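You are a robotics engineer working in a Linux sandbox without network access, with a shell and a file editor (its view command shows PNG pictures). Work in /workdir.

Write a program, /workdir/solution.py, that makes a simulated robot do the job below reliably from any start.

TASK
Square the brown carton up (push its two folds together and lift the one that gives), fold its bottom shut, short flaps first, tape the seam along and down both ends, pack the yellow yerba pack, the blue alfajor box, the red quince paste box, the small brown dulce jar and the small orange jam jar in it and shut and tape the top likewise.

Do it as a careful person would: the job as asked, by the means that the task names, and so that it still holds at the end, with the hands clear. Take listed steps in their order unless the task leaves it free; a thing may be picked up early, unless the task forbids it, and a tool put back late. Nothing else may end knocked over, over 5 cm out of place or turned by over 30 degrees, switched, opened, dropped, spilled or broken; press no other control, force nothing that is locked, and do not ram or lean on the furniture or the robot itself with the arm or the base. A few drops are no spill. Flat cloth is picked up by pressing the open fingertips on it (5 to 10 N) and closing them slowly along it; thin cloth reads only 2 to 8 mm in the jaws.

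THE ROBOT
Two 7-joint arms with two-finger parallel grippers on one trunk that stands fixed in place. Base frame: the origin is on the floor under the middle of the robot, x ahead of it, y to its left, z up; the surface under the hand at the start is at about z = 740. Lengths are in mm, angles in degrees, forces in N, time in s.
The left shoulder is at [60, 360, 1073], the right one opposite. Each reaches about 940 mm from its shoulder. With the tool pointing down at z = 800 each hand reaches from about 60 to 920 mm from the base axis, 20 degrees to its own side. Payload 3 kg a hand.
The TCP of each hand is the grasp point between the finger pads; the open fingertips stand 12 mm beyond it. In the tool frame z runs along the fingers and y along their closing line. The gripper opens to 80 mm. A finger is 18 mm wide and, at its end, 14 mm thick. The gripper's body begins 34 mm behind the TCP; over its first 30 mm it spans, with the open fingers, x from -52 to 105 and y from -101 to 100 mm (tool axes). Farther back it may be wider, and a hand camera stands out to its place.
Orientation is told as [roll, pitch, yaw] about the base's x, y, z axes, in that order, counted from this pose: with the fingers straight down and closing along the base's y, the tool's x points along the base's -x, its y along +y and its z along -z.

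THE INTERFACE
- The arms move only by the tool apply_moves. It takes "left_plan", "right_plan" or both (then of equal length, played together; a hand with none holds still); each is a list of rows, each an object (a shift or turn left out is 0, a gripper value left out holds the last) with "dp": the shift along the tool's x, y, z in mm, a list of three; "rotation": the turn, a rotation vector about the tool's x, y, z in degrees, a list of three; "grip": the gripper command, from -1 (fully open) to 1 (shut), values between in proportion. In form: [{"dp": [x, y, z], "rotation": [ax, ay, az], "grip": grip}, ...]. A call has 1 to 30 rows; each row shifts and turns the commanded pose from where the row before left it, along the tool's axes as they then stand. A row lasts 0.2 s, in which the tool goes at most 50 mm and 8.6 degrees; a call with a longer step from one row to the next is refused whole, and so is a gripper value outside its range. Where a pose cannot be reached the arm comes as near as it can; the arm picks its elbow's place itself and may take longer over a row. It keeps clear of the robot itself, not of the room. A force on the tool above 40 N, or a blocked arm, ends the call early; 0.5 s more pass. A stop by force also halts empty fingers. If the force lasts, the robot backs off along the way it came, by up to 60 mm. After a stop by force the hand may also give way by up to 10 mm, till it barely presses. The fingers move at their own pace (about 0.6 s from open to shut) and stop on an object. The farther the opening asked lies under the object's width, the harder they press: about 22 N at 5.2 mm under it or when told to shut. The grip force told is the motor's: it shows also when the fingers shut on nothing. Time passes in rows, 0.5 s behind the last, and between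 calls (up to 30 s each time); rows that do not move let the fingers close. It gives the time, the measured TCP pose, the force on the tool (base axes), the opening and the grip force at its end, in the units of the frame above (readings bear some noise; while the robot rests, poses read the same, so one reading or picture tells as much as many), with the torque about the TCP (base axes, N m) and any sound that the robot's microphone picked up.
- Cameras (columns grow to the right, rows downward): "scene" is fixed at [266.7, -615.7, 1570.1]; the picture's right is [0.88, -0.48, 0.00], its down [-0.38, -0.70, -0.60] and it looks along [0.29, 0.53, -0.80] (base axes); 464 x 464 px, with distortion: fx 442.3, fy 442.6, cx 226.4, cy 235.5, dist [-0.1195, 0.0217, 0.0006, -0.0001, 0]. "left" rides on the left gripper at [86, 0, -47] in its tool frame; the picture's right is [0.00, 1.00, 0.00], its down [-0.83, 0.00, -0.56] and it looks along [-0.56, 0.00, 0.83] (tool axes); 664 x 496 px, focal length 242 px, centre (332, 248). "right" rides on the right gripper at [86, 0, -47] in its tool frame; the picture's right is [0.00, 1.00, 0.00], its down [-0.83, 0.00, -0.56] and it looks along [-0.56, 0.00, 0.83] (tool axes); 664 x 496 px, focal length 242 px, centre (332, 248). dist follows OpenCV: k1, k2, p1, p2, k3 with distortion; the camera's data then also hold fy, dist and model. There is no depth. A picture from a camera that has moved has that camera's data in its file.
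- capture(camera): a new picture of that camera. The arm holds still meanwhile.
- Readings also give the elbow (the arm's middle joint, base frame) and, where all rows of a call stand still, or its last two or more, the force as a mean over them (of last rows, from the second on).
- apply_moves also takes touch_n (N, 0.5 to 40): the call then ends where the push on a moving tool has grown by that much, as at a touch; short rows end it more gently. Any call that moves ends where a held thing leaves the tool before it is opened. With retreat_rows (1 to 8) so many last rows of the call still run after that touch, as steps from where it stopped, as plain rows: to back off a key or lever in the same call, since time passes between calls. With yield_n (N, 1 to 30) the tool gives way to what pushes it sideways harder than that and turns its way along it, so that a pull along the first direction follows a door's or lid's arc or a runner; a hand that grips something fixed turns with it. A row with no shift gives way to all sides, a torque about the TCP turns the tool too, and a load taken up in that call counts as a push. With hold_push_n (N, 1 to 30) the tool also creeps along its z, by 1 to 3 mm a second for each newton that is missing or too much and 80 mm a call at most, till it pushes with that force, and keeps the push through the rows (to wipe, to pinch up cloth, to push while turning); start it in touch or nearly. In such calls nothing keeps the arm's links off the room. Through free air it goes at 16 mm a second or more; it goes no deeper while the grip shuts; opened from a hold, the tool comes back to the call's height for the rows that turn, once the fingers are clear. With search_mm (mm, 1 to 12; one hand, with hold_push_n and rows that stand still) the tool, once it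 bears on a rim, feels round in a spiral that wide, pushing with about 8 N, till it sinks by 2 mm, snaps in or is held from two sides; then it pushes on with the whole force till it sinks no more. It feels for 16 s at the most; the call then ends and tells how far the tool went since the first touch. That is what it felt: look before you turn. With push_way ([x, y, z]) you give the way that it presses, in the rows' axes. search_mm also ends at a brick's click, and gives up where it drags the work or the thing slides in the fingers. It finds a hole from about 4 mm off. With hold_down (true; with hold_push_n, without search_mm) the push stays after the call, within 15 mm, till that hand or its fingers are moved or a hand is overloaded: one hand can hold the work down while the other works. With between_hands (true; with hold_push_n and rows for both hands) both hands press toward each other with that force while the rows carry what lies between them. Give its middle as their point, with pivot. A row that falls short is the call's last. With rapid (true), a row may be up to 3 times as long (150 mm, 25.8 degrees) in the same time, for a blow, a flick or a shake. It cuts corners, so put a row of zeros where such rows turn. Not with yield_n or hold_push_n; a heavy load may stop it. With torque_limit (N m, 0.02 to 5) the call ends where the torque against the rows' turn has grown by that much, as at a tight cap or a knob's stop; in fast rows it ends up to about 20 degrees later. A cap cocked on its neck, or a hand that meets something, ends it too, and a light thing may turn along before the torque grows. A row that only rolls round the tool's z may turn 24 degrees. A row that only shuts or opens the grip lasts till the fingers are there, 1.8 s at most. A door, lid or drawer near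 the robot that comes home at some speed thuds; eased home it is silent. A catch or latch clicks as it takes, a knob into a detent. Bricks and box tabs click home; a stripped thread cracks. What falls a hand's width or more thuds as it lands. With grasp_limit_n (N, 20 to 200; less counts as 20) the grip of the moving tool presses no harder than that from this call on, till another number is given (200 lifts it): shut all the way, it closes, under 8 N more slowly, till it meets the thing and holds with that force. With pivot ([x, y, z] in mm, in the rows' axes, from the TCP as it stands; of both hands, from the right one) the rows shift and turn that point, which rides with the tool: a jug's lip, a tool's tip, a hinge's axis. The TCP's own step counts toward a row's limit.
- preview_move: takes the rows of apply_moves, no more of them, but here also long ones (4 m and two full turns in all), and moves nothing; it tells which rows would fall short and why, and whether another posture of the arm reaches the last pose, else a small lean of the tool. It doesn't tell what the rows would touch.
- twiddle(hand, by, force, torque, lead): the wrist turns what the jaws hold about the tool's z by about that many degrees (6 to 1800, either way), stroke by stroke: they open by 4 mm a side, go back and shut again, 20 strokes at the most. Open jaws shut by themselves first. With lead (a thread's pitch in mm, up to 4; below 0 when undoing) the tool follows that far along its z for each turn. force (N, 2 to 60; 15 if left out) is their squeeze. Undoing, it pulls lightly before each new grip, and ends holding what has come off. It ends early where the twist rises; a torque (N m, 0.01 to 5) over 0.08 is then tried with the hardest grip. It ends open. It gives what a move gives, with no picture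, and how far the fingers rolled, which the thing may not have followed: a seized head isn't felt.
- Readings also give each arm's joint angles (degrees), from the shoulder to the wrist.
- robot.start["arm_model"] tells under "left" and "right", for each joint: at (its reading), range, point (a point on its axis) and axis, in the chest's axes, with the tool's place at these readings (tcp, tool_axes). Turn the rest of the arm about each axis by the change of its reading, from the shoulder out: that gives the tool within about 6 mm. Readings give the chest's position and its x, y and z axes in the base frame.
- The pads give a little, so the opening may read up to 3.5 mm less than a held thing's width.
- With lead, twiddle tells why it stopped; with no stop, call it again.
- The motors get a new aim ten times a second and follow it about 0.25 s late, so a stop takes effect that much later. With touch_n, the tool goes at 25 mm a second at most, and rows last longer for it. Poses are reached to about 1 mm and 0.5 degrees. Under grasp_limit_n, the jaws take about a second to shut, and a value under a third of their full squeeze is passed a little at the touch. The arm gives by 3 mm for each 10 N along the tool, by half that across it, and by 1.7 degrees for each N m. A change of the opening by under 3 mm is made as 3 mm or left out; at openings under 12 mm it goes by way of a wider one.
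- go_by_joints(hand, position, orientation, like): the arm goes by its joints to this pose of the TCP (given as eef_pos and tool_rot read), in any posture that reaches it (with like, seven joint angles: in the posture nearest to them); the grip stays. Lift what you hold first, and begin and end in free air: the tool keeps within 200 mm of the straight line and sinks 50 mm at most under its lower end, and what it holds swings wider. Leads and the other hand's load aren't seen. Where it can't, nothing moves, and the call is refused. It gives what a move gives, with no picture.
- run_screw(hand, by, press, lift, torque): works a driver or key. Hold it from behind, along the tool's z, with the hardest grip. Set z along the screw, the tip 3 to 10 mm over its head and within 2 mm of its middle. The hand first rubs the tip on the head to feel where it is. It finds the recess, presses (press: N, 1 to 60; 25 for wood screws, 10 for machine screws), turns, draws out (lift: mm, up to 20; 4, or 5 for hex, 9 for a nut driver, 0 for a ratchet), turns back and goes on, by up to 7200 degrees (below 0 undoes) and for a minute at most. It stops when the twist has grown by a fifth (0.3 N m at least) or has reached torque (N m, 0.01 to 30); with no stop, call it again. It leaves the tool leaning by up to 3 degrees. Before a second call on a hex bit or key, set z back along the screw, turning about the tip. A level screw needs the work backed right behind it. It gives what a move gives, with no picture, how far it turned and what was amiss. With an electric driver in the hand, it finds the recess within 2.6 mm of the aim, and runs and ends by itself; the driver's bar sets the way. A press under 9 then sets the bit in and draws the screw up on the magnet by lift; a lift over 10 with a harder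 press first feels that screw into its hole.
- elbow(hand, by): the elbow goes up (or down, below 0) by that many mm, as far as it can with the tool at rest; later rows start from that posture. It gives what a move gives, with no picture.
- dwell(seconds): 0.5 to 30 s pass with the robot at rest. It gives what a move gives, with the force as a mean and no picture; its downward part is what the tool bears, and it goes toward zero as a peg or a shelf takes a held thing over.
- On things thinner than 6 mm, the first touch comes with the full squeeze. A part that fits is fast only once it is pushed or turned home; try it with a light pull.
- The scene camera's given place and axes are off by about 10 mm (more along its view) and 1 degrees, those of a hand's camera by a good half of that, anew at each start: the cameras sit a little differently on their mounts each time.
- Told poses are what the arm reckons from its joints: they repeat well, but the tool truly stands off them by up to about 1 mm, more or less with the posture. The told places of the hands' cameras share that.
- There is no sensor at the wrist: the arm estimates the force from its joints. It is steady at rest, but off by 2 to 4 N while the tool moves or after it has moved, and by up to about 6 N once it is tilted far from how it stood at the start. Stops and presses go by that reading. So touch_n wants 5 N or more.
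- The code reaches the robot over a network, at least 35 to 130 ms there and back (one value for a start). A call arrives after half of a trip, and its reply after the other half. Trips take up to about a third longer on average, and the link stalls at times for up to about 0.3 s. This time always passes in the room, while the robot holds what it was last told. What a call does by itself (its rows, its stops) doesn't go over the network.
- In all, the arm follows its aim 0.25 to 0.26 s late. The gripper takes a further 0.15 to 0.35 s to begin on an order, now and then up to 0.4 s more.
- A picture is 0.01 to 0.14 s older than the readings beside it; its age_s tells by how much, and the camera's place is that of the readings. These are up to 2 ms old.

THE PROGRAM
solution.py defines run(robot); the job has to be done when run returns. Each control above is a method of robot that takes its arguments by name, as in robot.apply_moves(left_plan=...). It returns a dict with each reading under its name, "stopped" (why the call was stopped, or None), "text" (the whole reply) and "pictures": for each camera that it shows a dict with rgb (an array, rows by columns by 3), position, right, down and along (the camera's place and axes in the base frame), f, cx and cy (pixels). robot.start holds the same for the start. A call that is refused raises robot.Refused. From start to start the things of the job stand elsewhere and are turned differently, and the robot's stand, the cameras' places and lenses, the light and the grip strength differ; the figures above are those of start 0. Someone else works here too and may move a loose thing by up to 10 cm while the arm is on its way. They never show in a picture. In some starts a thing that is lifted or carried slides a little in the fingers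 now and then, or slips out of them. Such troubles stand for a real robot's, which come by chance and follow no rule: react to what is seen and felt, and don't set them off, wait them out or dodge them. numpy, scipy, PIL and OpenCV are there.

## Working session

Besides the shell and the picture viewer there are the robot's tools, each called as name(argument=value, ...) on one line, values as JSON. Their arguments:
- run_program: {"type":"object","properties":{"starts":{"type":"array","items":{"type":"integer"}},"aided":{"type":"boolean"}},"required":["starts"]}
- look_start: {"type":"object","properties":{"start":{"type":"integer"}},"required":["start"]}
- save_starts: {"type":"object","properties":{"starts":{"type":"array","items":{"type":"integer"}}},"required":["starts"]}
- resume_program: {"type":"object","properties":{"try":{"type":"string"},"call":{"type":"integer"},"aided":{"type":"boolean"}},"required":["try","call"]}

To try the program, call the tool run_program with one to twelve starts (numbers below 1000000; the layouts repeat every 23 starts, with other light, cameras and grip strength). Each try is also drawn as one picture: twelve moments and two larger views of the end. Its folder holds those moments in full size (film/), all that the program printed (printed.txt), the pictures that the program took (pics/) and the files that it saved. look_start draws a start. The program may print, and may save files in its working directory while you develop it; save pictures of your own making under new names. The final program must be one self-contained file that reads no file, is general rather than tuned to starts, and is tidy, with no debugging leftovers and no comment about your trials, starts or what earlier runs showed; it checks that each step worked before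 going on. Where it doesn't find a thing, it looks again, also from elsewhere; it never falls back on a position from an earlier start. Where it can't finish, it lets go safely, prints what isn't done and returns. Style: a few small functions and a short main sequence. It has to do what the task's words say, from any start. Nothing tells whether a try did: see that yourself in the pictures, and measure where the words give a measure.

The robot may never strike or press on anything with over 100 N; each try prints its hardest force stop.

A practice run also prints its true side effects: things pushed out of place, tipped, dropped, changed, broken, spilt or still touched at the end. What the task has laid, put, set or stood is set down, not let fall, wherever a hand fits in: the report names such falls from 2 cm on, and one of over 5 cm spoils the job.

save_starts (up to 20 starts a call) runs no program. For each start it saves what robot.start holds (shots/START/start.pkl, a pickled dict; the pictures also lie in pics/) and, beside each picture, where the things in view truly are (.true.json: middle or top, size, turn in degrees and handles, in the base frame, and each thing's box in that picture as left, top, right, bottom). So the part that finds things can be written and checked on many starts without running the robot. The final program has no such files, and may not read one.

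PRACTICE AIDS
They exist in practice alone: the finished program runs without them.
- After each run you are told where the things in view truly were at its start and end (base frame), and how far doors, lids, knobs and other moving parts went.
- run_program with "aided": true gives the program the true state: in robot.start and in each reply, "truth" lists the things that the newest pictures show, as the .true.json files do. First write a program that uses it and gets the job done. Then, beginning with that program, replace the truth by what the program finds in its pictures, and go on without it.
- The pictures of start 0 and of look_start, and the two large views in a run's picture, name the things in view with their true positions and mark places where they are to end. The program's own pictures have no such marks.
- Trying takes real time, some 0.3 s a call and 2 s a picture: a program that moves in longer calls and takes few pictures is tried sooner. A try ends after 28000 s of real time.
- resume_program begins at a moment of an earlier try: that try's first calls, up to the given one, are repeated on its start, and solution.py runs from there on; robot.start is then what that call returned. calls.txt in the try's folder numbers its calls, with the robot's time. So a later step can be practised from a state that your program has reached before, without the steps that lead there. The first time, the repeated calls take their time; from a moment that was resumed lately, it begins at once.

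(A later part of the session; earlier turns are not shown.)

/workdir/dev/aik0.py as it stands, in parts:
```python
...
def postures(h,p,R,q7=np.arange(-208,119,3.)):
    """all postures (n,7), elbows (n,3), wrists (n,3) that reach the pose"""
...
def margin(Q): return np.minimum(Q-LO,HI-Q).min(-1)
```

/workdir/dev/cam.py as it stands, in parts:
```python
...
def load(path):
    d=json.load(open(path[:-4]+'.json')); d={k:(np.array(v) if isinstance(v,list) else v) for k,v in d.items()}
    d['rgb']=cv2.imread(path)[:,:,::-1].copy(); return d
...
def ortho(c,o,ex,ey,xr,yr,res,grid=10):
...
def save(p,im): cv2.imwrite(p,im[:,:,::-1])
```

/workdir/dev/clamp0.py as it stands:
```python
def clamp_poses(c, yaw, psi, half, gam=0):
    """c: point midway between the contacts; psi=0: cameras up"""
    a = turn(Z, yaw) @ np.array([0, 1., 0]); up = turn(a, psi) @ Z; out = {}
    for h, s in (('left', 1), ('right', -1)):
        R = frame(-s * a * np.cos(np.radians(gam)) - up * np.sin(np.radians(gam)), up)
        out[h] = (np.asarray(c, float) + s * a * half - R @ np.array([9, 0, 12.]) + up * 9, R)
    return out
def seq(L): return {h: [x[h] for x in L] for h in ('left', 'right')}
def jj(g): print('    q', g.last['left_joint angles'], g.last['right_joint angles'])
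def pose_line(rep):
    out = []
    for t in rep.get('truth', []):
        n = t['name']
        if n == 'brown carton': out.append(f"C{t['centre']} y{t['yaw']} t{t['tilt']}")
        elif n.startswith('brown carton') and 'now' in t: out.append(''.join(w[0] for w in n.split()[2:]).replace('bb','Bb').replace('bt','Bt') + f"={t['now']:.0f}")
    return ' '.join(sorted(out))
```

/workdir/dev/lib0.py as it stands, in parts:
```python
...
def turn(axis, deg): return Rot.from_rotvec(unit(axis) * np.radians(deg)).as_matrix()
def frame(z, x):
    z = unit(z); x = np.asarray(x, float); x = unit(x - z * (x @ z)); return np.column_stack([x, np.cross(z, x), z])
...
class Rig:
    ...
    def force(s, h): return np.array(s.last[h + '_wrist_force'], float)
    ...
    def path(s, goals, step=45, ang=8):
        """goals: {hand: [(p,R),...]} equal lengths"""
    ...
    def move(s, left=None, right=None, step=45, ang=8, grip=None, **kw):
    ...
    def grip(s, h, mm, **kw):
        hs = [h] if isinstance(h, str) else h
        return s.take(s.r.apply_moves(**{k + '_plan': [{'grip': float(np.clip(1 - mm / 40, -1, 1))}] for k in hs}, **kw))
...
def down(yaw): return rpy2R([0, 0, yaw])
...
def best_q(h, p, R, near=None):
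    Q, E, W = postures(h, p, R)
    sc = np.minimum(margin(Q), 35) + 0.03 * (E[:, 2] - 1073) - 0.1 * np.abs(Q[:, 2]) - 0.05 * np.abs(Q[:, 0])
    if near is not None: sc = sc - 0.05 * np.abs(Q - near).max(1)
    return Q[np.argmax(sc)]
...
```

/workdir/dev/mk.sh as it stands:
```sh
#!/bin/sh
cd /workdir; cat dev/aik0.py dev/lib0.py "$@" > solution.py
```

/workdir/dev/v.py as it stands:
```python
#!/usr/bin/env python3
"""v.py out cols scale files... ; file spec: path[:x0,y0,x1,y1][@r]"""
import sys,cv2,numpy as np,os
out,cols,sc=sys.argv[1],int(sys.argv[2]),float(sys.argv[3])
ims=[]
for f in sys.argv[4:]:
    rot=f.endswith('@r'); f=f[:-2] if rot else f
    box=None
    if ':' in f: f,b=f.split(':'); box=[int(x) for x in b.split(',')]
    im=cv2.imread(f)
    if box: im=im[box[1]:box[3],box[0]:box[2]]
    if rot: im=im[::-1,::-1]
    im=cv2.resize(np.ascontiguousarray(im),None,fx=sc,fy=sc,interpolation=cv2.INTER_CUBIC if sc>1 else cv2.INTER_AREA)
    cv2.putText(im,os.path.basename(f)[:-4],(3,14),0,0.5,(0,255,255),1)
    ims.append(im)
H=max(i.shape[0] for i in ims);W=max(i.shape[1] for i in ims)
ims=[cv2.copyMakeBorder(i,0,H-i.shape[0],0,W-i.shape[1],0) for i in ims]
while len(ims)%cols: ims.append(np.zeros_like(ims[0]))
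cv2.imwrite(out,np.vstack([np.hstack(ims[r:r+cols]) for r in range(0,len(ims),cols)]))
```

View /workdir/runs/022_start2/film.png

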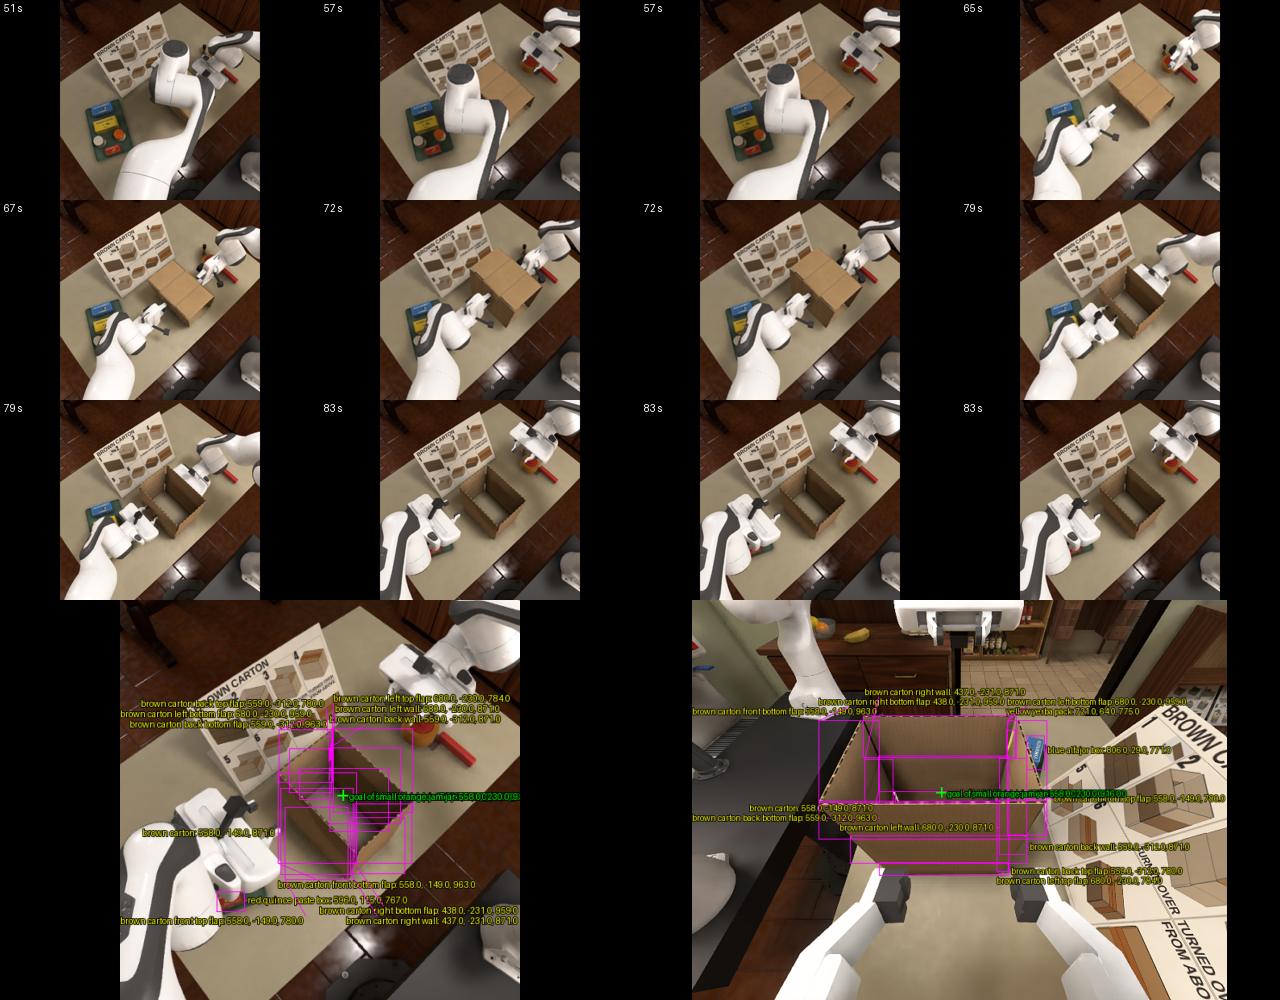

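```bash
cd /workdir; cat runs/022_start2/printed.txt; ls start0/pics; python3 dev/v.py dev/a.png 2 1 runs/022_start2/pics/070_left.png@r runs/022_start2/pics/071_right.png@r runs/022_start2/pics/072_scene.png start0/pics/000_scene.png
```

```text
    q [19.9, 30.7, 13.1, 111.7, 112.1, 66.7, -58.1] [-36.5, 34.0, -0.3, 104.9, 60.8, 113.2, -55.2]
88 [ 1.2  6.1 -0.2] [-2.  -8.8  3.3] Bbf=0 Btf=0 C[560.0, -231.0, 861.0] y-90.0 t79 bw=101 fbf=0 ftf=0 lbf=0 ltf=0 lw=79 rbf=1 rw=79
83 [-0.9  7.2  3.5] [ -1.6 -13.5   3.8] Bbf=0 Btf=0 C[561.0, -230.0, 862.0] y-90.0 t82 bw=98 fbf=0 ftf=0 lbf=0 ltf=0 lw=82 rbf=1 rw=82
79.5 [-2.2  8.4  3.6] [  0.2 -14.1   5. ] Bbf=0 Btf=0 C[561.0, -227.0, 863.0] y-90.0 t87 bw=93 fbf=0 ftf=0 lbf=0 ltf=0 lw=87 rbf=1 rw=87
[-2.2  8.2 -1.6] [-1.4 -9.6 -0.3] Bbf=0 Btf=0 C[562.0, -224.0, 928.0] y-99.0 t90 bw=89 fbf=0 ftf=0 lbf=0 ltf=0 lw=91 rbf=1 rw=91
[ 2.   6.7 -1.4] [ -0.8 -10.4   0.5] Bbf=0 Btf=0 C[559.0, -149.0, 935.0] y-180.0 t90 bw=90 fbf=0 ftf=0 lbf=0 ltf=0 lw=90 rbf=1 rw=90
    q [15.3, 41.1, 18.3, 102.9, 108.3, 63.7, 30.2] [-22.3, 33.1, 2.8, 115.1, 72.2, 99.3, 30.8]
[-0.8  9.2  0.9] [-0.9 -7.8  7.5] Bbf=0 Btf=0 C[559.0, -148.0, 871.0] y-180.0 t90 bw=90 fbf=0 ftf=0 lbf=0 ltf=0 lw=90 rbf=1 rw=90
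[ 0.3  0.  -3.5] [ 0.   2.  -0.5] Bbf=0 Btf=0 C[558.0, -149.0, 871.0] y-180.0 t90 bw=90 fbf=0 ftf=0 lbf=0 ltf=0 lw=90 rbf=1 rtf=0 rw=90
    q [13.1, 13.9, 14.8, 114.4, 86.9, 54.2, 57.4] [-21.3, 14.1, -5.4, 111.7, 59.2, 98.7, 46.7]
Bbf=0 Btf=0 C[558.0, -149.0, 871.0] y-180.0 t90 bw=90 fbf=0 ftf=0 lbf=0 ltf=0 lw=90 rbf=1 rw=90
000_left.json
000_left.png
000_right.json
000_right.png
000_scene.json
000_scene.png
```

View /workdir/dev/a.png

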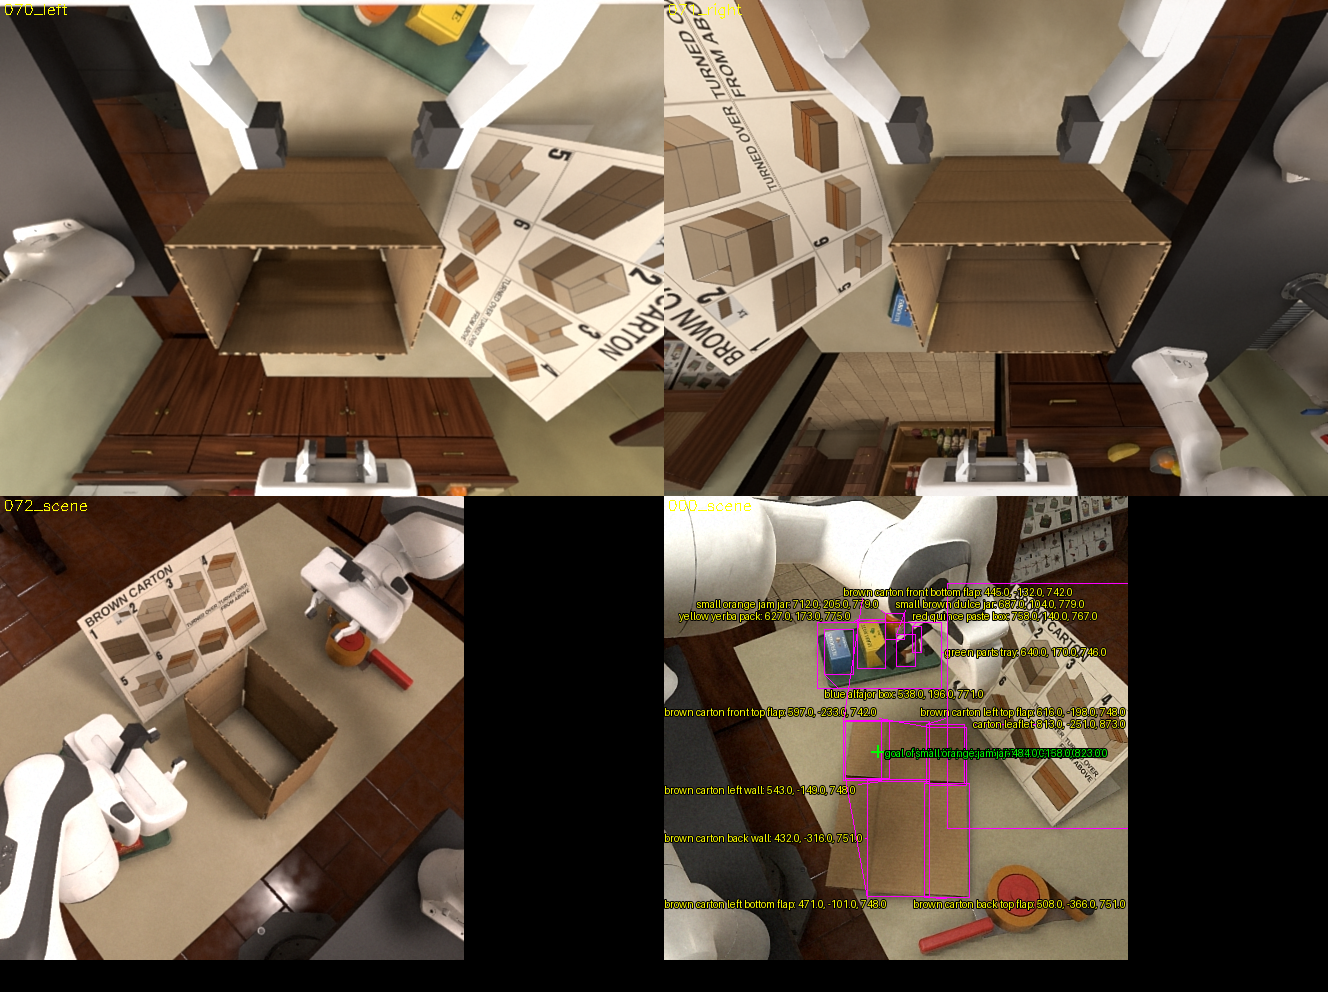

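```bash
cd /workdir; cat dev/cam.py; cat dev/k2.py; cat dev/lay.py | head -40
```

```text
import json,cv2,numpy as np
def load(path):
    d=json.load(open(path[:-4]+'.json')); d={k:(np.array(v) if isinstance(v,list) else v) for k,v in d.items()}
    d['rgb']=cv2.imread(path)[:,:,::-1].copy(); return d
def project(c,P):
    P=np.asarray(P,float)-c['position']; z=P@c['along']; x=P@c['right']/z; y=P@c['down']/z
    if 'dist' in c and c['dist'] is not None:
        k1,k2,p1,p2,k3=c['dist']; r=x*x+y*y; s=1+k1*r+k2*r*r+k3*r**3
        x,y=x*s+2*p1*x*y+p2*(r+2*x*x), y*s+p1*(r+2*y*y)+2*p2*x*y
    return np.stack([c['cx']+c['f']*x,c['cy']+c.get('fy',c['f'])*y],-1)
def ortho(c,o,ex,ey,xr,yr,res,grid=10):
    xs=np.arange(xr[0],xr[1],res); ys=np.arange(yr[1],yr[0],-res)
    P=np.asarray(o,float)+xs[None,:,None]*np.asarray(ex,float)+ys[:,None,None]*np.asarray(ey,float)
    uv=(project(c,P)-0.5).astype(np.float32)
    im=cv2.remap(c['rgb'],uv[...,0],uv[...,1],cv2.INTER_CUBIC)
    if grid:
        ov=im.copy()
        for x in np.arange(np.ceil(xr[0]/grid)*grid,xr[1],grid):
            i=int(round((x-xr[0])/res)); cv2.line(ov,(i,0),(i,im.shape[0]),(0,255,255),1)
        for y in np.arange(np.ceil(yr[0]/grid)*grid,yr[1],grid):
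            i=int(round((yr[1]-y)/res)); cv2.line(ov,(0,i),(im.shape[1],i),(0,255,255),1)
        im=cv2.addWeighted(im,0.75,ov,0.25,0)
        for x in np.arange(np.ceil(xr[0]/grid/2)*grid*2,xr[1],grid*2):
            cv2.putText(im,'%d'%x,(int((x-xr[0])/res)+1,10),0,0.35,(255,255,255),1)
        for y in np.arange(np.ceil(yr[0]/grid/2)*grid*2,yr[1],grid*2):
            cv2.putText(im,'%d'%y,(1,int((yr[1]-y)/res)-2),0,0.35,(255,255,255),1)
    return im
def save(p,im): cv2.imwrite(p,im[:,:,::-1])
import sys; sys.path.insert(0,'/workdir/dev')
from aik import *
from lib0 import unit,turn,frame,Z,ROLLER
def gunpose(r,tilt,d,Tg,pg):
    zg=np.cross(Z,d); G=turn(zg,tilt)@np.column_stack([-Z,-d,zg]); return np.array(r)+G@(pg-ROLLER),G@Tg
def chain(h,poses,jump=28):
    best=None
    for p,R in poses:
        Q,E,W=postures(h,p,R,np.arange(-208,119,4.))
        if len(Q)==0: return -1,None
        m=margin(Q)
        base=np.hypot(W[:,0]-60,np.abs(W[:,1])-360)
        m=np.minimum(m,(base-170)/3); m=np.minimum(m,(E[:,2]-950)/4)
        if best is None: best=m; hist=[(Q,None)]
        else:
            D=np.abs(Q[:,None]-Qp[None]).max(2); c=np.where(D<jump,best[None],-1); hist.append((Q,c.argmax(1))); best=np.minimum(m,c.max(1))
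        Qp=Q
    i=best.argmax(); b=best[i]; path=[]
    for Q,bk in hist[::-1]:
        path.append(Q[i]); i=bk[i] if bk is not None else 0
    return b,np.array(path[::-1])
def run(c,al,top,Tg,pg,t0=0,t1=55):
    d=np.array([-np.cos(np.radians(al)),np.sin(np.radians(al)),0]); c=np.array([*c,top])
    K=[(-136,-50,t0),(-136,12,t0),(-60,12,t0/2+5),(0,12,10),(60,12,20),(124,12,35),(136,0,45),(136,-30,t1),(136,-60,t1)]
    P=[]
    for a,b in zip(K,K[1:]):
        for f in (0,.33,.66): k=np.array(a)*(1-f)+np.array(b)*f; P.append(gunpose(c+d*k[0]+Z*k[1],k[2],d,Tg,pg))
    return chain('right',P)
if __name__=='__main__':
    pg=np.array([-45,-17,0.]); l=np.radians(35)
    for name,Tg in (('B',frame([0,0,-1],[-1,0,0])),('A0',frame([0,0,-1],[1,0,0])),('A35',frame([np.sin(l),0,-np.cos(l)],[np.cos(l),0,np.sin(l)]))):
        print(name,'alpha:',list(range(-120,121,20)))
        for x in (350,400,450,500,550,600,650,700):
            print(x,' '.join('%3d/%-3d'%tuple(run((x,-150),al,top,Tg,pg)[0] for top in (921,843)) for al in range(-120,121,20)))
import json,glob,numpy as np,cv2,os
def things(s):
    T={}
    for f in glob.glob(f'/workdir/shots/{s}/pics/*.true.json'):
        for t in json.load(open(f))['things']: T[t['name']]=t
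    f=f'/workdir/runs/006_start{s}/T.json'
    if os.path.exists(f):
        J=json.load(open(f))
        for t in (J.values() if isinstance(J,dict) else J): T.setdefault(t['name'],t)
    return T
if __name__=='__main__':
    tiles=[]
    for s in range(23):
        T=things(s); im=np.full((250,330,3),255,np.uint8)
        def px(p): return (int(round((450-p[1])/4)),int(round((1050-p[0])/4)))
        def rect(c,yaw,x0,x1,y0,y1,col):
            a=np.radians(yaw);u=np.array([np.cos(a),np.sin(a)]);v=np.array([-u[1],u[0]])
            cv2.polylines(im,[np.array([px(np.array(c[:2])+u*x+v*y) for x,y in ((x0,y0),(x1,y0),(x1,y1),(x0,y1))])],True,col,1)
        for x in range(200,1001,200): cv2.line(im,px((x,450)),px((x,-900)),(230,230,230))
        cv2.line(im,px((0,0)),px((1100,0)),(230,230,230))
        for y in (360,-360): cv2.circle(im,px((60,y)),15,(0,0,0),1)
        row=[s]
        for n,t in T.items():
            if n=='brown carton': rect(t['centre'],t['yaw'],-120,280,-130,130,(0,80,160)); row.append(('C',t['centre'][:2],t['yaw']))
            elif n in('green parts tray','carton leaflet','red tape gun','yellow yerba pack','blue alfajor box','red quince paste box','small brown dulce jar','small orange jam jar'):
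                a,b=t['size'][:2]; rect(t['centre'],t['yaw'],-a/2,a/2,-b/2,b/2,{'g':(0,150,0),'c':(150,0,150),'r':(0,0,255)}.get(n[0],(200,100,0)))
                if n in('carton leaflet',): row.append((n[:3],t['centre'][:2],t['yaw']))
        cv2.putText(im,str(s),(3,14),0,0.5,(0,0,0),1); cv2.rectangle(im,(0,0),(329,249),(0,0,0)); tiles.append(im)
    tiles.append(np.zeros_like(im))
    cv2.imwrite('/workdir/dev/a.png',np.vstack([np.hstack(tiles[i:i+4]) for i in range(0,24,4)]))
```

```bash
cd /workdir; cat > dev/flap0.py <<'EOF'
def flaps(rep):
    out = []
    for t in rep.get('truth', []):
        n = t['name']
        if n == 'brown carton': out.append(f"C{[round(x) for x in t['centre']]} y{t['yaw']:.0f} t{t['tilt']}")
        elif n == 'brown carton left wall': out.append(f"w={t['now']:.0f}")
        elif n.startswith('brown carton') and n.endswith('flap'): out.append(n.split()[3][0].upper() + n.split()[2][0] + f"={t['now']:.0f}")
    return ' '.join(sorted(out))
def FF(g): return f"{g.force('left').round(0)} {g.force('right').round(0)}"
def short_pose(c, e, s, cam, r, phi, lam=22, mu=20, H=919):
    n = np.cross(Z, e); f = np.radians(phi)
    P = np.array([c[0], c[1], H]) + s * e * 121.5 + r * (-s * np.sin(f) * e + np.cos(f) * Z) + 2 * (s * np.cos(f) * e + np.sin(f) * Z) - cam * n * 10
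    R = turn(n, s * mu) @ turn(e, cam * lam) @ frame(-Z, cam * n)
    k = np.sign(R[:, 1] @ (-s * e))
    return P - R @ np.array([-7, k * 50, 11.]), R
EOF
cat > dev/e14.py <<'EOF'
def run(robot):
    g = Rig(robot)
    c0 = np.array([558, -230, 0.]); c1 = np.array([540, -190, 0.])
    def at(f, z): 
        T = turn(Z, 50 * f); return (c0 + (c1 - c0) * f + T @ np.array([0, 81, z]), T @ down(0))
    g.move(right=(np.array([450, -520, 1120.]), down(-40)), left=(np.array([558, -100, 1100.]), down(0)), grip=0)
    g.move(left=[at(0, 1030), at(0, 985)], step=25); g.grip('left', 0)
    rep = g.move(left=[at(f, 986) for f in np.linspace(0, 1, 12)], step=15); print(FF(g), flaps(rep))
    g.grip('left', 30); g.move(left=at(1, 1080))
    rep = robot.capture(camera='left'); print(flaps(rep))
    e = turn(Z, 50) @ np.array([1, 0, 0.])
    def both(r, phi, dz=0, **k): return {h: (lambda p, R: (p + Z * dz, R))(*short_pose(c1, e, s, 1, r, phi, **k)) for h, s in (('left', 1), ('right', -1))}
    g.move(**both(60, -25, 120), grip=-1)
    g.move(**both(60, -25), step=25); jj(g); print(FF(g))
    robot.capture(camera='scene')
    for phi in (0, 15, 30, 50, 70, 90):
        rep = g.move(**both(58, phi), step=7); print(phi, FF(g), flaps(rep))
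    robot.capture(camera='scene')
    rep = g.move(**seq([both(58, p) for p in (70, 50, 30, 10)]), step=7); print('back', FF(g), flaps(rep))
    rep = g.move(**seq([both(58, p) for p in (30, 50, 70, 90)] + [both(55, 105)]), step=7); print(105, FF(g), flaps(rep))
    rep = g.move(**both(52, 120), step=5); print(120, FF(g), flaps(rep))
    rep = g.move(**seq([both(58, p) for p in (100, 70, 50, 30)] + [both(58, 30, 100)]), step=10); print('back', FF(g), flaps(rep))
    print(flaps(robot.dwell(seconds=10)))
    print(flaps(robot.capture(camera='scene')))
EOF
dev/mk.sh dev/clamp0.py dev/flap0.py dev/e14.py
```

```text
(no output)
```

resume_program(try="runs/022_start2", call=58, aided=true)

```text
start 2: the program ran to its end; ended at 126 s after 23 calls; force stops 1, the hardest at 41 N; side effects: encomienda left bottom is still touched; encomienda back bottom is still touched; encomienda right bottom is still touched; picture: runs/023_start2/film.png
truly, at the start (base frame, mm): brown carton middle [560.0, -235.0, 742.0], turned -90.0 degrees; yellow yerba pack middle [721.0, 64.0, 775.0], turned -112.0 degrees; brown carton inside top [515.0, -235.0, 823.0], turned -90.0 degrees; blue alfajor box middle [806.0, 29.0, 771.0], turned -112.0 degrees; red quince paste box middle [596.0, 115.0, 767.0], turned -112.0 degrees; small brown dulce jar middle [671.0, 140.0, 779.0], turned -112.0 degrees; small orange jam jar middle [632.0, 44.0, 779.0], turned -112.0 degrees; brown carton front bottom flap middle [469.0, -235.0, 742.0], turned to 0.0 degrees (shut 90.0, open 0.0); brown carton left bottom flap middle [473.0, -195.0, 748.0], turned to 0.0 degrees (shut 90.0, open 0.0); brown carton back bottom flap middle [469.0, -395.0, 751.0], turned to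 0.0 degrees (shut 90.0, open 0.0); brown carton left wall middle [560.0, -195.0, 748.0], turned to 2.0 degrees (shut 90.0, open 0.0); brown carton back wall middle [560.0, -395.0, 751.0], turned to 178.0 degrees (shut 90.0, open 0.0); brown carton front top flap middle [651.0, -235.0, 742.0], turned to 0.0 degrees (shut 90.0, open 0.0); brown carton left top flap middle [647.0, -195.0, 748.0], turned to 0.0 degrees (shut 90.0, open 0.0); brown carton back top flap middle [651.0, -395.0, 751.0], turned to 0.0 degrees (shut 90.0, open 0.0); green parts tray middle [709.0, 69.0, 746.0], turned -112.0 degrees
truly, at the end (base frame, mm): brown carton middle [463.0, -158.0, 871.0], turned -129.0 degrees; yellow yerba pack middle [721.0, 64.0, 775.0], turned -112.0 degrees; brown carton inside top [527.0, -209.0, 916.0], turned -129.0 degrees; blue alfajor box middle [806.0, 29.0, 771.0], turned -112.0 degrees; red quince paste box middle [596.0, 115.0, 767.0], turned -112.0 degrees; small brown dulce jar middle [671.0, 140.0, 779.0], turned -112.0 degrees; small orange jam jar middle [632.0, 44.0, 779.0], turned -112.0 degrees; brown carton right bottom flap middle [470.0, -284.0, 940.0], turned to 58.0 degrees (shut 90.0, open 0.0); brown carton left bottom flap middle [600.0, -119.0, 959.0], turned to -1.3 degrees (shut 90.0, open 0.0); brown carton right wall middle [446.0, -309.0, 871.0], turned to 85.5 degrees (shut 90.0, open 0.0); brown carton left wall middle [600.0, -120.0, 871.0], turned to 85.5 degrees (shut 90.0, open 0.0); brown carton back bottom flap middle [584.0, -272.0, 963.0], turned to -3.0 degrees (shut 90.0, open 0.0); brown carton back wall middle [583.0, -270.0, 871.0], turned to 94.5 degrees (shut 90.0, open 0.0); brown carton front bottom flap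 middle [463.0, -158.0, 963.0], turned to -0.2 degrees (shut 90.0, open 0.0); brown carton right top flap middle [446.0, -309.0, 784.0], turned to 0.4 degrees (shut 90.0, open 0.0); brown carton left top flap middle [600.0, -120.0, 784.0], turned to 0.1 degrees (shut 90.0, open 0.0)
truly, parts that move: brown carton front bottom flap turns from 90 (shut) to 0 (open) degrees: 0 at the start, -0.2 to 0.2 on the way, -0.2 at the end; brown carton left bottom flap turns from 90 (shut) to 0 (open) degrees: 0 at the start, -2.7 to 1.4 on the way, -1.3 at the end; brown carton back bottom flap turns from 90 (shut) to 0 (open) degrees: 0 at the start, -3.5 to 0 on the way, -3 at the end; brown carton left wall turns from 90 (shut) to 0 (open) degrees: 2 at the start, 2 to 91 on the way, 85.5 at the end; brown carton back wall turns from 90 (shut) to 0 (open) degrees: 178 at the start, 89 to 178 on the way, 94.5 at the end; brown carton front top flap turns from 90 (shut) to 0 (open) degrees: 0 at the start, 0 to 0.2 on the way, 0.2 at the end; brown carton left top flap turns from 90 (shut) to 0 (open) degrees: 0 at the start, 0 to 0.1 on the way, 0.1 at the end; brown carton back top flap turns from 90 (shut) to 0 (open) degrees: 0 at the start, 0 to 0.6 on the way, 0.6 at the end
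[1. 1. 2.] [-1. -1.  1.] Bb=0 Bf=-0 Bl=0 Br=1 C[478, -138, 871] y-130 t90 Tl=0 Tr=0 w=80
  short 10 left 76.3 15.2 [25.4, 61.3, 18.9, 26.6, 1.7, 111.6, 8.9]
  short 10 right 64.3 2.3 [-7.2, -23.0, -2.5, 150.2, 27.1, 65.1, 12.4]
15 [1. 1. 2.] [ 0. -1.  3.] Bb=0 Bf=-0 Bl=0 Br=1 C[478, -138, 871] y-130 t90 Tl=0 Tr=0 w=80
  short 11 left 74.4 13.7 [25.5, 61.8, 19.0, 26.9, 1.7, 111.3, 7.6]
  short 11 right 64.8 1.6 [-6.4, -21.5, -2.2, 150.5, 28.7, 63.5, 11.9]
30 [-1. -0. -0.] [ 0. -1.  1.] Bb=0 Bf=-0 Bl=0 Br=1 C[478, -138, 871] y-130 t90 Tl=0 Tr=0 w=80
  short 12 left 74.9 11.4 [26.7, 64.8, 18.7, 23.4, 1.4, 112.5, 5.6]
  short 12 right 65.0 1.6 [-5.2, -18.9, -1.3, 150.4, 30.4, 60.6, 11.7]
50 [1. 1. 2.] [ 0. -1.  1.] Bb=0 Bf=-0 Bl=0 Br=1 C[478, -138, 871] y-130 t90 Tl=0 Tr=0 w=80
  short 13 left 71.2 8.1 [27.0, 65.6, 19.5, 25.4, 0.8, 110.5, 2.8]
  short 13 right 54.6 0.9 [-3.4, -14.5, -0.2, 150.1, 33.7, 56.6, 10.5]
70 [-2.  0.  6.] [-1.  0.  1.] Bb=0 Bf=-0 Bl=1 Br=1 C[478, -138, 871] y-130 t90 Tl=0 Tr=0 w=80
  STOP 14 stopped in row 5 (left hand): the force on the tool passed its limit at 41 N (the readings are from after the stop); the commanded pose is now the measured one
  short 14 left 81.4 5.6 [26.6, 65.7, 20.8, 26.9, 1.9, 109.1, 0.1]
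  short 14 right 62.5 2.7 [-2.7, -13.2, 0.5, 150.1, 35.3, 52.8, 9.9]
90 [-1. -0.  0.] [-2. -2.  6.] Bb=-0 Bf=-0 Bl=-0 Br=2 C[480, -138, 872] y-129 t90 Tl=0 Tr=0 w=80
  short 15 left 36.8 4.5 [26.7, 65.6, 20.8, 28.7, 1.1, 107.8, -0.7]
  short 15 right 31.4 3.4 [-1.9, -12.0, 1.3, 149.7, 35.9, 51.1, 10.0]
back [-0.  1.  2.] [ 0. -1. 22.] Bb=-2 Bf=-0 Bl=-0 Br=9 C[477, -138, 871] y-129 t90 Tl=0 Tr=0 w=81
  short 16 left 82.0 4.5 [26.5, 65.0, 20.9, 29.9, 1.2, 107.3, -0.8]
  short 16 right 67.9 2.7 [-2.1, -12.2, 1.0, 149.8, 35.9, 52.0, 9.9]
105 [-1.  1.  2.] [ 2.  0. 22.] Bb=-2 Bf=-0 Bl=-0 Br=9 C[475, -139, 873] y-129 t90 Tl=0 Tr=0 w=81
  short 17 left 67.4 3.6 [27.1, 68.0, 20.6, 28.0, 0.9, 106.3, -2.6]
  short 17 right 45.2 0.6 [-1.2, -6.8, 0.9, 149.4, 39.7, 50.3, 6.1]
120 [-0. -0.  8.] [ 7.  7. 17.] Bb=-4 Bf=-0 Bl=-3 Br=45 C[465, -153, 871] y-129 t90 Tl=0 Tr=0 w=83
  short 18 left 111.7 4.6 [27.5, 69.7, 21.3, 25.5, 1.1, 106.1, -3.9]
  short 18 right 146.2 0.3 [-0.5, -3.9, 1.5, 148.6, 41.3, 48.2, 5.7]
back [-5.  4. 33.] [ 9.  6. 18.] Bb=-3 Bf=-0 Bl=-1 Br=58 C[464, -158, 871] y-129 t90 Tl=0 Tr=0 w=85
Bb=-3 Bf=-0 Bl=-1 Br=58 C[463, -158, 871] y-129 t90 Tl=0 Tr=0 w=86
Bb=-3 Bf=-0 Bl=-1 Br=58 C[463, -158, 871] y-129 t90 Tl=0 Tr=0 w=86
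```

```bash
cd /workdir; head -12 runs/023_start2/printed.txt; cat runs/023_start2/calls.txt | sed -n 58,70p
```

```text
[ 1. -0.  2.] [-0. -0.  0.] Bb=0 Bf=-0 Bl=0 Br=1 C[479, -138, 872] y-130 t90 Tb=1 Tf=0 Tl=0 Tr=0 w=80
Bb=0 Bf=-0 Bl=0 Br=1 C[478, -138, 871] y-130 t90 Tb=1 Tf=0 Tl=0 Tr=0 w=80
  short 7 left 50.9 22.4 [27.5, 57.5, 13.4, 26.8, 6.4, 112.5, 16.4]
  short 7 right 27.5 4.6 [-9.7, -28.5, -3.5, 144.1, 22.0, 75.3, 16.4]
  short 8 left 107.1 18.9 [27.2, 61.5, 14.4, 22.6, 5.5, 113.9, 12.4]
  short 8 right 85.1 3.0 [-8.7, -26.2, -3.5, 148.5, 24.4, 69.7, 13.4]
    q [27.2, 61.5, 14.4, 22.6, 5.5, 113.9, 12.4] [-8.7, -26.2, -3.5, 148.5, 24.4, 69.7, 13.4]
[-1.  2.  0.] [-1. -1.  3.]
  short 9 left 82.4 16.3 [25.1, 59.4, 18.5, 29.1, 2.2, 110.6, 9.9]
  short 9 right 69.6 2.3 [-7.9, -24.3, -3.2, 149.6, 26.1, 67.2, 12.6]
0 [1. 1. 2.] [-1. -1.  1.] Bb=0 Bf=-0 Bl=0 Br=1 C[478, -138, 871] y-130 t90 Tl=0 Tr=0 w=80
  short 10 left 76.3 15.2 [25.4, 61.3, 18.9, 26.6, 1.7, 111.6, 8.9]
58 83.2 s capture
59 86.8 s apply_moves
60 88.7 s apply_moves
61 90.2 s apply_moves
62 93.2 s apply_moves
63 94.5 s apply_moves
64 95.8 s apply_moves
65 96.0 s capture
66 99.0 s apply_moves
67 100.3 s apply_moves
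68 100.4 s capture
69 101.7 s apply_moves
70 102.7 s apply_moves
```

View /workdir/runs/023_start2/film.png

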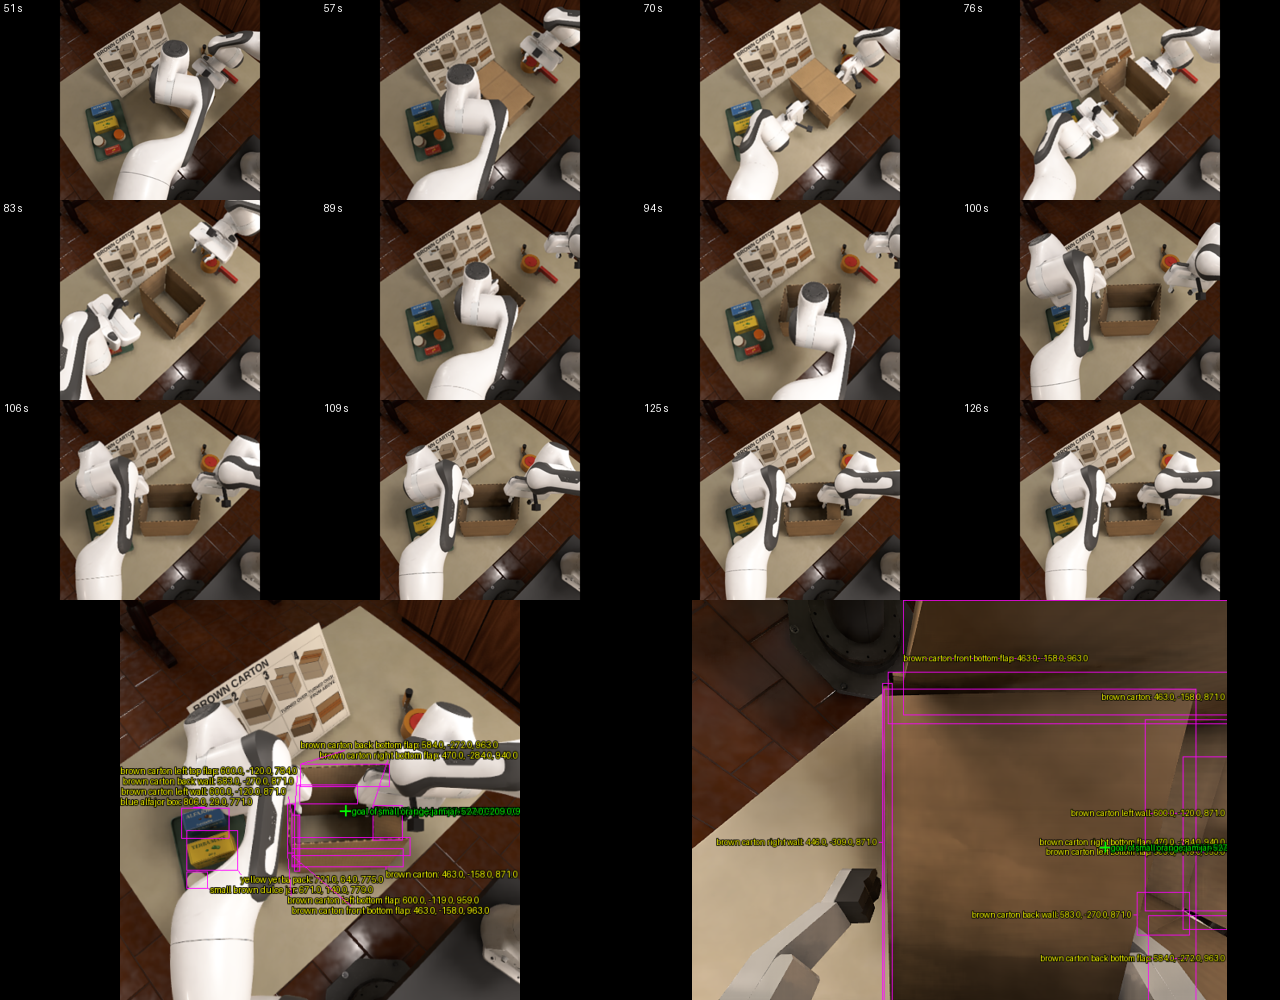

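```bash
cd /workdir; cat > dev/t.py <<'EOF'
exec(open('/workdir/dev/aik0.py').read()); exec(open('/workdir/dev/lib0.py').read()); exec(open('/workdir/dev/flap0.py').read())
c1 = np.array([540, -190, 0.]); e = turn(Z, 50) @ np.array([1, 0, 0.])
for cam in (1,-1):
  for h, s in (('left', 1), ('right', -1)):
    for phi in (-25, 50, 120):
        p,R = short_pose(c1,e,s,cam,58,phi); Q,E,W = postures(h,p,R)
        print(cam,h,phi,p.round(),R[:,2].round(2), len(Q) and (margin(Q).max().round(), best_q(h,p,R).round()))
EOF
python3 dev/t.py
```

```text
1 left -25 [674. -42. 966.] [-0.49 -0.   -0.87] 0
1 left 50 [629. -96. 953.] [-0.49 -0.   -0.87] 0
1 left 120 [ 624. -102.  887.] [-0.49 -0.   -0.87] 0
1 right -25 [ 418. -347.  966.] [-0.08  0.48 -0.87] (np.float64(25.0), array([-10., -18.,   0., 155.,  33.,  58.,   5.]))
1 right 50 [ 462. -294.  953.] [-0.08  0.48 -0.87] (np.float64(30.0), array([-11.,  -9.,  11., 149.,  39.,  54.,   8.]))
1 right 120 [ 468. -288.  887.] [-0.08  0.48 -0.87] (np.float64(29.0), array([ -8.,   1.,  10., 149.,  44.,  44.,   2.]))
-1 left -25 [662. -33. 966.] [ 0.08 -0.48 -0.87] (np.float64(43.0), array([ -22.,   50.,   61.,  100.,  -30.,   36., -172.]))
-1 left 50 [618. -86. 953.] [ 0.08 -0.48 -0.87] (np.float64(47.0), array([ -11.,   43.,   52.,  104.,  -20.,   28., -172.]))
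-1 left 120 [612. -92. 887.] [ 0.08 -0.48 -0.87] (np.float64(46.0), array([  -5.,   47.,   46.,  104.,  -22.,   21., -172.]))
-1 right -25 [ 406. -338.  966.] [ 0.49  0.   -0.87] (np.float64(16.0), array([ 22., -17.,  -6., 154., 147., -17.,  89.]))
-1 right 50 [ 451. -284.  953.] [ 0.49  0.   -0.87] (np.float64(17.0), array([  5.,  -6.,  19., 145., 144., -16., 101.]))
-1 right 120 [ 456. -278.  887.] [ 0.49  0.   -0.87] (np.float64(26.0), array([  81.,    4.,  -77.,  148., -138.,   -3.,    8.]))
```

```bash
cd /workdir; time python3 dev/k2.py; ls runs/005_start19/pics
```

```text
B alpha: [-120, -100, -80, -60, -40, -20, 0, 20, 40, 60, 80, 100, 120]
350  30/39   34/43   45/46   29/30   13/15   -1/3    -1/-1   -1/-1   -1/-1   -1/-1   -1/-1   -1/-1   -1/-1 
400  25/34   29/38   42/49   38/38   21/22    6/7    -1/-1   -1/-1   -1/-1   -1/-1   -1/-1   -1/-1   -1/-1 
450  19/28   24/32   39/43   45/46   28/29   10/11   -1/-1   -1/-1   -1/-1   -1/-1   -1/-1    2/3    -1/-1 
500  -1/-1   15/24   34/26   42/35   34/36   14/16   -1/-1    0/4    -1/-1   -1/-1   -1/-1    7/8    -1/-1 
550  -1/-1   -1/-1   -1/-1   -1/-1   37/32   20/21   -1/-1    7/9    -1/-1   -1/-1   -1/-1   12/12   12/12 
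600  -1/-1   -1/-1   -1/-1   -1/-1   -1/-1   26/26    2/6    14/15   -1/-1   -1/-1   -1/-1   10/10   21/21 
650  -1/-1   -1/-1   -1/-1   -1/-1   -1/-1   -1/-1   11/14   21/20   -1/2    -1/-1   -1/-1    8/9    29/25 
700  -1/-1   -1/-1   -1/-1   -1/-1   -1/-1   -1/-1   -1/-1   26/26    0/6    -1/-1   -1/-1    8/8    -1/-1 
A0 alpha: [-120, -100, -80, -60, -40, -20, 0, 20, 40, 60, 80, 100, 120]
350  12/12   26/21   31/27   25/25    4/5    -1/-1   -1/-1   -1/-1   -1/-1   -1/-1   -1/-1   -1/-1   -1/-1 
400   8/4    24/19   30/25   33/29   10/11    0/-1   -1/-1   -1/-1   -1/-1   -1/-1   -1/-1   -1/-1   -1/-1 
450   4/3    17/15   29/25   33/29   17/19   -1/-1   -1/-1   -1/-1   -1/-1   -1/-1   -1/-1   -1/-1   -1/-1 
500  -1/-1    8/7    29/23   33/29   25/26    3/4    -1/-1   -1/-1   -1/-1   -1/-1   -1/-1   -1/-1   -1/-1 
550  -1/-1   -1/-1   -1/-1   -1/-1   33/32   10/11   -1/-1   -1/-1   -1/-1   -1/-1   -1/-1   -1/-1    8/6  
600  -1/-1   -1/-1   -1/-1   -1/-1   -1/-1   17/19    2/3     0/1    -1/-1   -1/-1   -1/-1   -1/-1   11/6  
650  -1/-1   -1/-1   -1/-1   -1/-1   -1/-1   -1/-1    9/10    6/6    -1/-1   -1/-1   -1/-1   -1/-1   13/6  
700  -1/-1   -1/-1   -1/-1   -1/-1   -1/-1   -1/-1   -1/-1   13/9    -1/-1   -1/-1   -1/-1   -1/-1   -1/-1 
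A35 alpha: [-120, -100, -80, -60, -40, -20, 0, 20, 40, 60, 80, 100, 120]
350  21/17   28/24   31/29   13/12   -1/-1   -1/-1   -1/-1   -1/-1    2/5    -1/3    -1/-1   -1/-1   -1/-1 
400  18/13   26/22   32/29   19/18   -1/-1   -1/-1   -1/-1   -1/2     6/12    7/11    1/8    -1/-1   -1/-1 
450  13/8    25/21   32/29   26/25    2/1    -1/-1   -1/-1    2/2    15/16   16/20   12/14    0/4    -1/-1 
500  -1/-1   24/19   31/27   33/33    8/7    -1/-1   -1/-1    4/2    23/17   24/26   22/21    9/16    3/1  
550  -1/-1   -1/14   -1/25   -1/33   14/14   -1/-1   -1/-1    4/1    23/19   30/29   31/27   19/22   -1/-1 
600  -1/-1   -1/-1   -1/-1   -1/-1   -1/-1    0/0     2/5     5/-1   24/23   35/35   38/29   28/29   -1/-1 
650  -1/-1   -1/-1   -1/-1   -1/-1   -1/-1   -1/-1   10/9     4/-1   29/24   40/39   46/32   37/32   -1/-1 
700  -1/-1   -1/-1   -1/-1   -1/-1   -1/-1   -1/-1   -1/-1    4/-1   26/19   37/32   47/35   23/-1   -1/-1 
000_left.json
000_left.png
000_right.json
000_right.png
000_scene.json
000_scene.png
002_right.json
002_right.png
004_right.json
004_right.png
007_right.json
007_right.png
009_right.json
009_right.png
012_right.json
012_right.png
015_right.json
015_right.png
018_right.json
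018_right.png
020_right.json
020_right.png
023_right.json
023_right.png
024_scene.json
024_scene.png
real	0m11.064s
user	0m10.941s
sys	0m0.151s
```

```bash
cd /workdir; python3 dev/v.py dev/a.png 2 1 runs/005_start19/pics/002_right.png@r runs/005_start19/pics/007_right.png@r runs/005_start19/pics/012_right.png@r runs/005_start19/pics/020_right.png@r
```

```text
(no output)
```

View /workdir/dev/a.png

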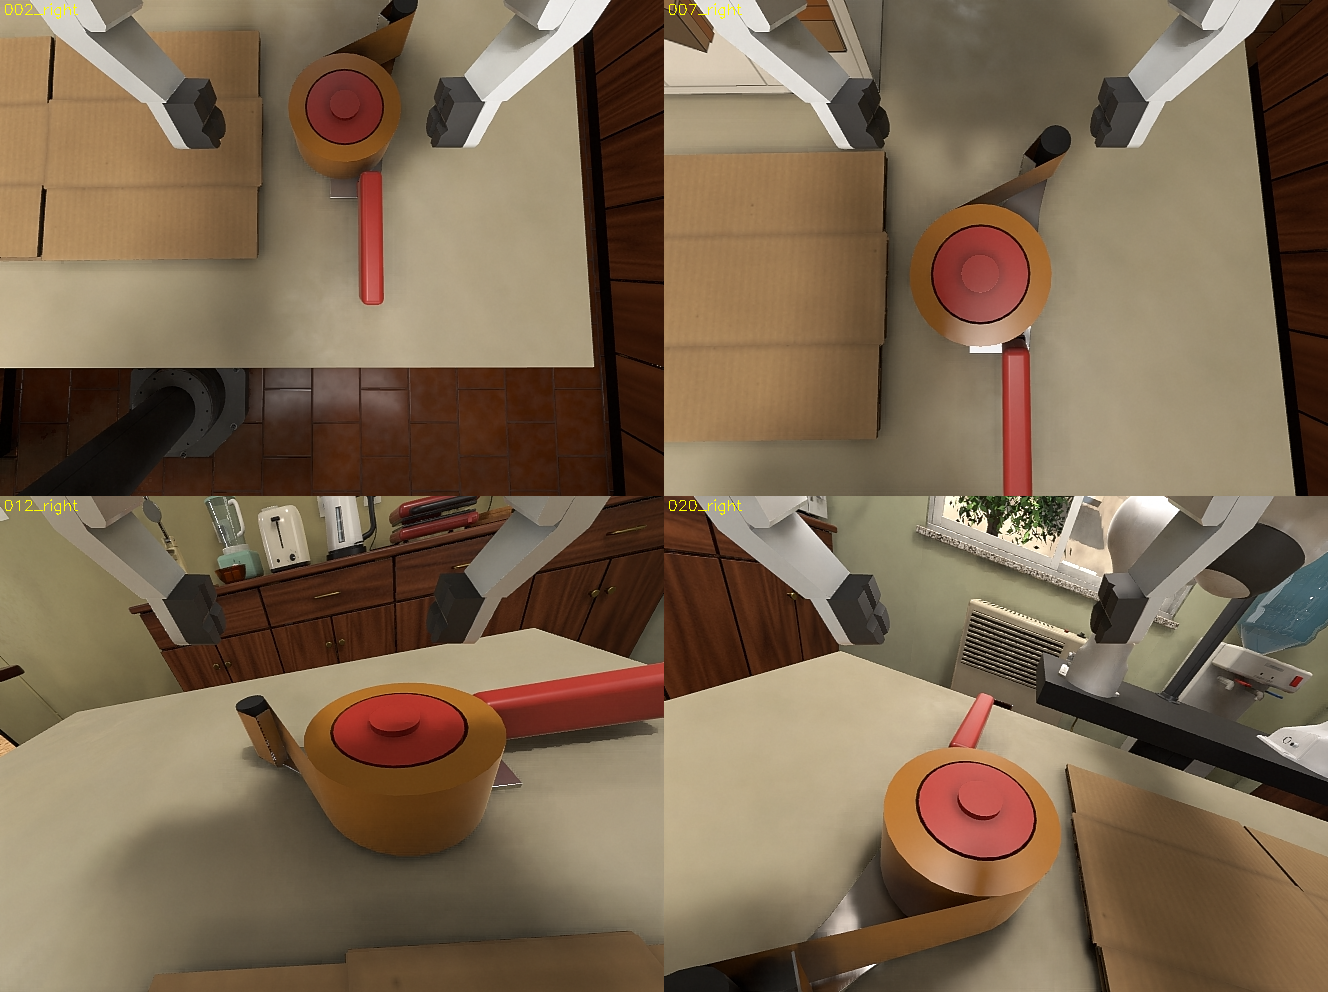

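```bash
cd /workdir; cat > dev/t.py <<'EOF'
import sys; sys.path.insert(0,'/workdir/dev')
from cam import *
c=load('/workdir/runs/022_start2/pics/072_scene.png')
im=ortho(c,(0,0,740),(0,-1,0),(1,0,0),(-450,850),(200,1100),2,100); save('/workdir/dev/a.png',im)
exec(open('/workdir/dev/aik0.py').read()); exec(open('/workdir/dev/lib0.py').read()); exec(open('/workdir/dev/flap0.py').read())
c1 = np.array([490, -170, 0.]); e = turn(Z, 75) @ np.array([1, 0, 0.])
for cam in (-1,):
  for h, s in (('left', 1), ('right', -1)):
    for phi in (-25, 50, 120):
        p,R = short_pose(c1,e,s,cam,58,phi); Q,E,W = postures(h,p,R)
        print(cam,h,phi,p.round(),R[:,2].round(2), len(Q) and (margin(Q).max().round(), best_q(h,p,R).round()))
EOF
python3 dev/t.py
```

```text
-1 left -25 [534.  24. 966.] [ 0.28 -0.4  -0.87] (np.float64(43.0), array([ -16.,   11.,   52.,  138.,   15.,    8., -172.]))
-1 left 50 [516. -43. 953.] [ 0.28 -0.4  -0.87] (np.float64(48.0), array([  28.,   13.,   15.,  132.,   24.,    7., -172.]))
-1 left 120 [514. -51. 887.] [ 0.28 -0.4  -0.87] (np.float64(51.0), array([   2.,   28.,   32.,  128.,  -52.,    2., -112.]))
-1 right -25 [ 431. -360.  966.] [ 0.44  0.21 -0.87] (np.float64(12.0), array([  -1.,   -8.,  -20.,  149., -133.,  -25.,  -43.]))
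-1 right 50 [ 449. -293.  953.] [ 0.44  0.21 -0.87] (np.float64(16.0), array([  -5.,   -6.,   -4.,  149., -127.,  -19.,  -37.]))
-1 right 120 [ 451. -286.  887.] [ 0.44  0.21 -0.87] (np.float64(25.0), array([ 13.,  -2.,   7., 154., 119.,   3., 101.]))
```

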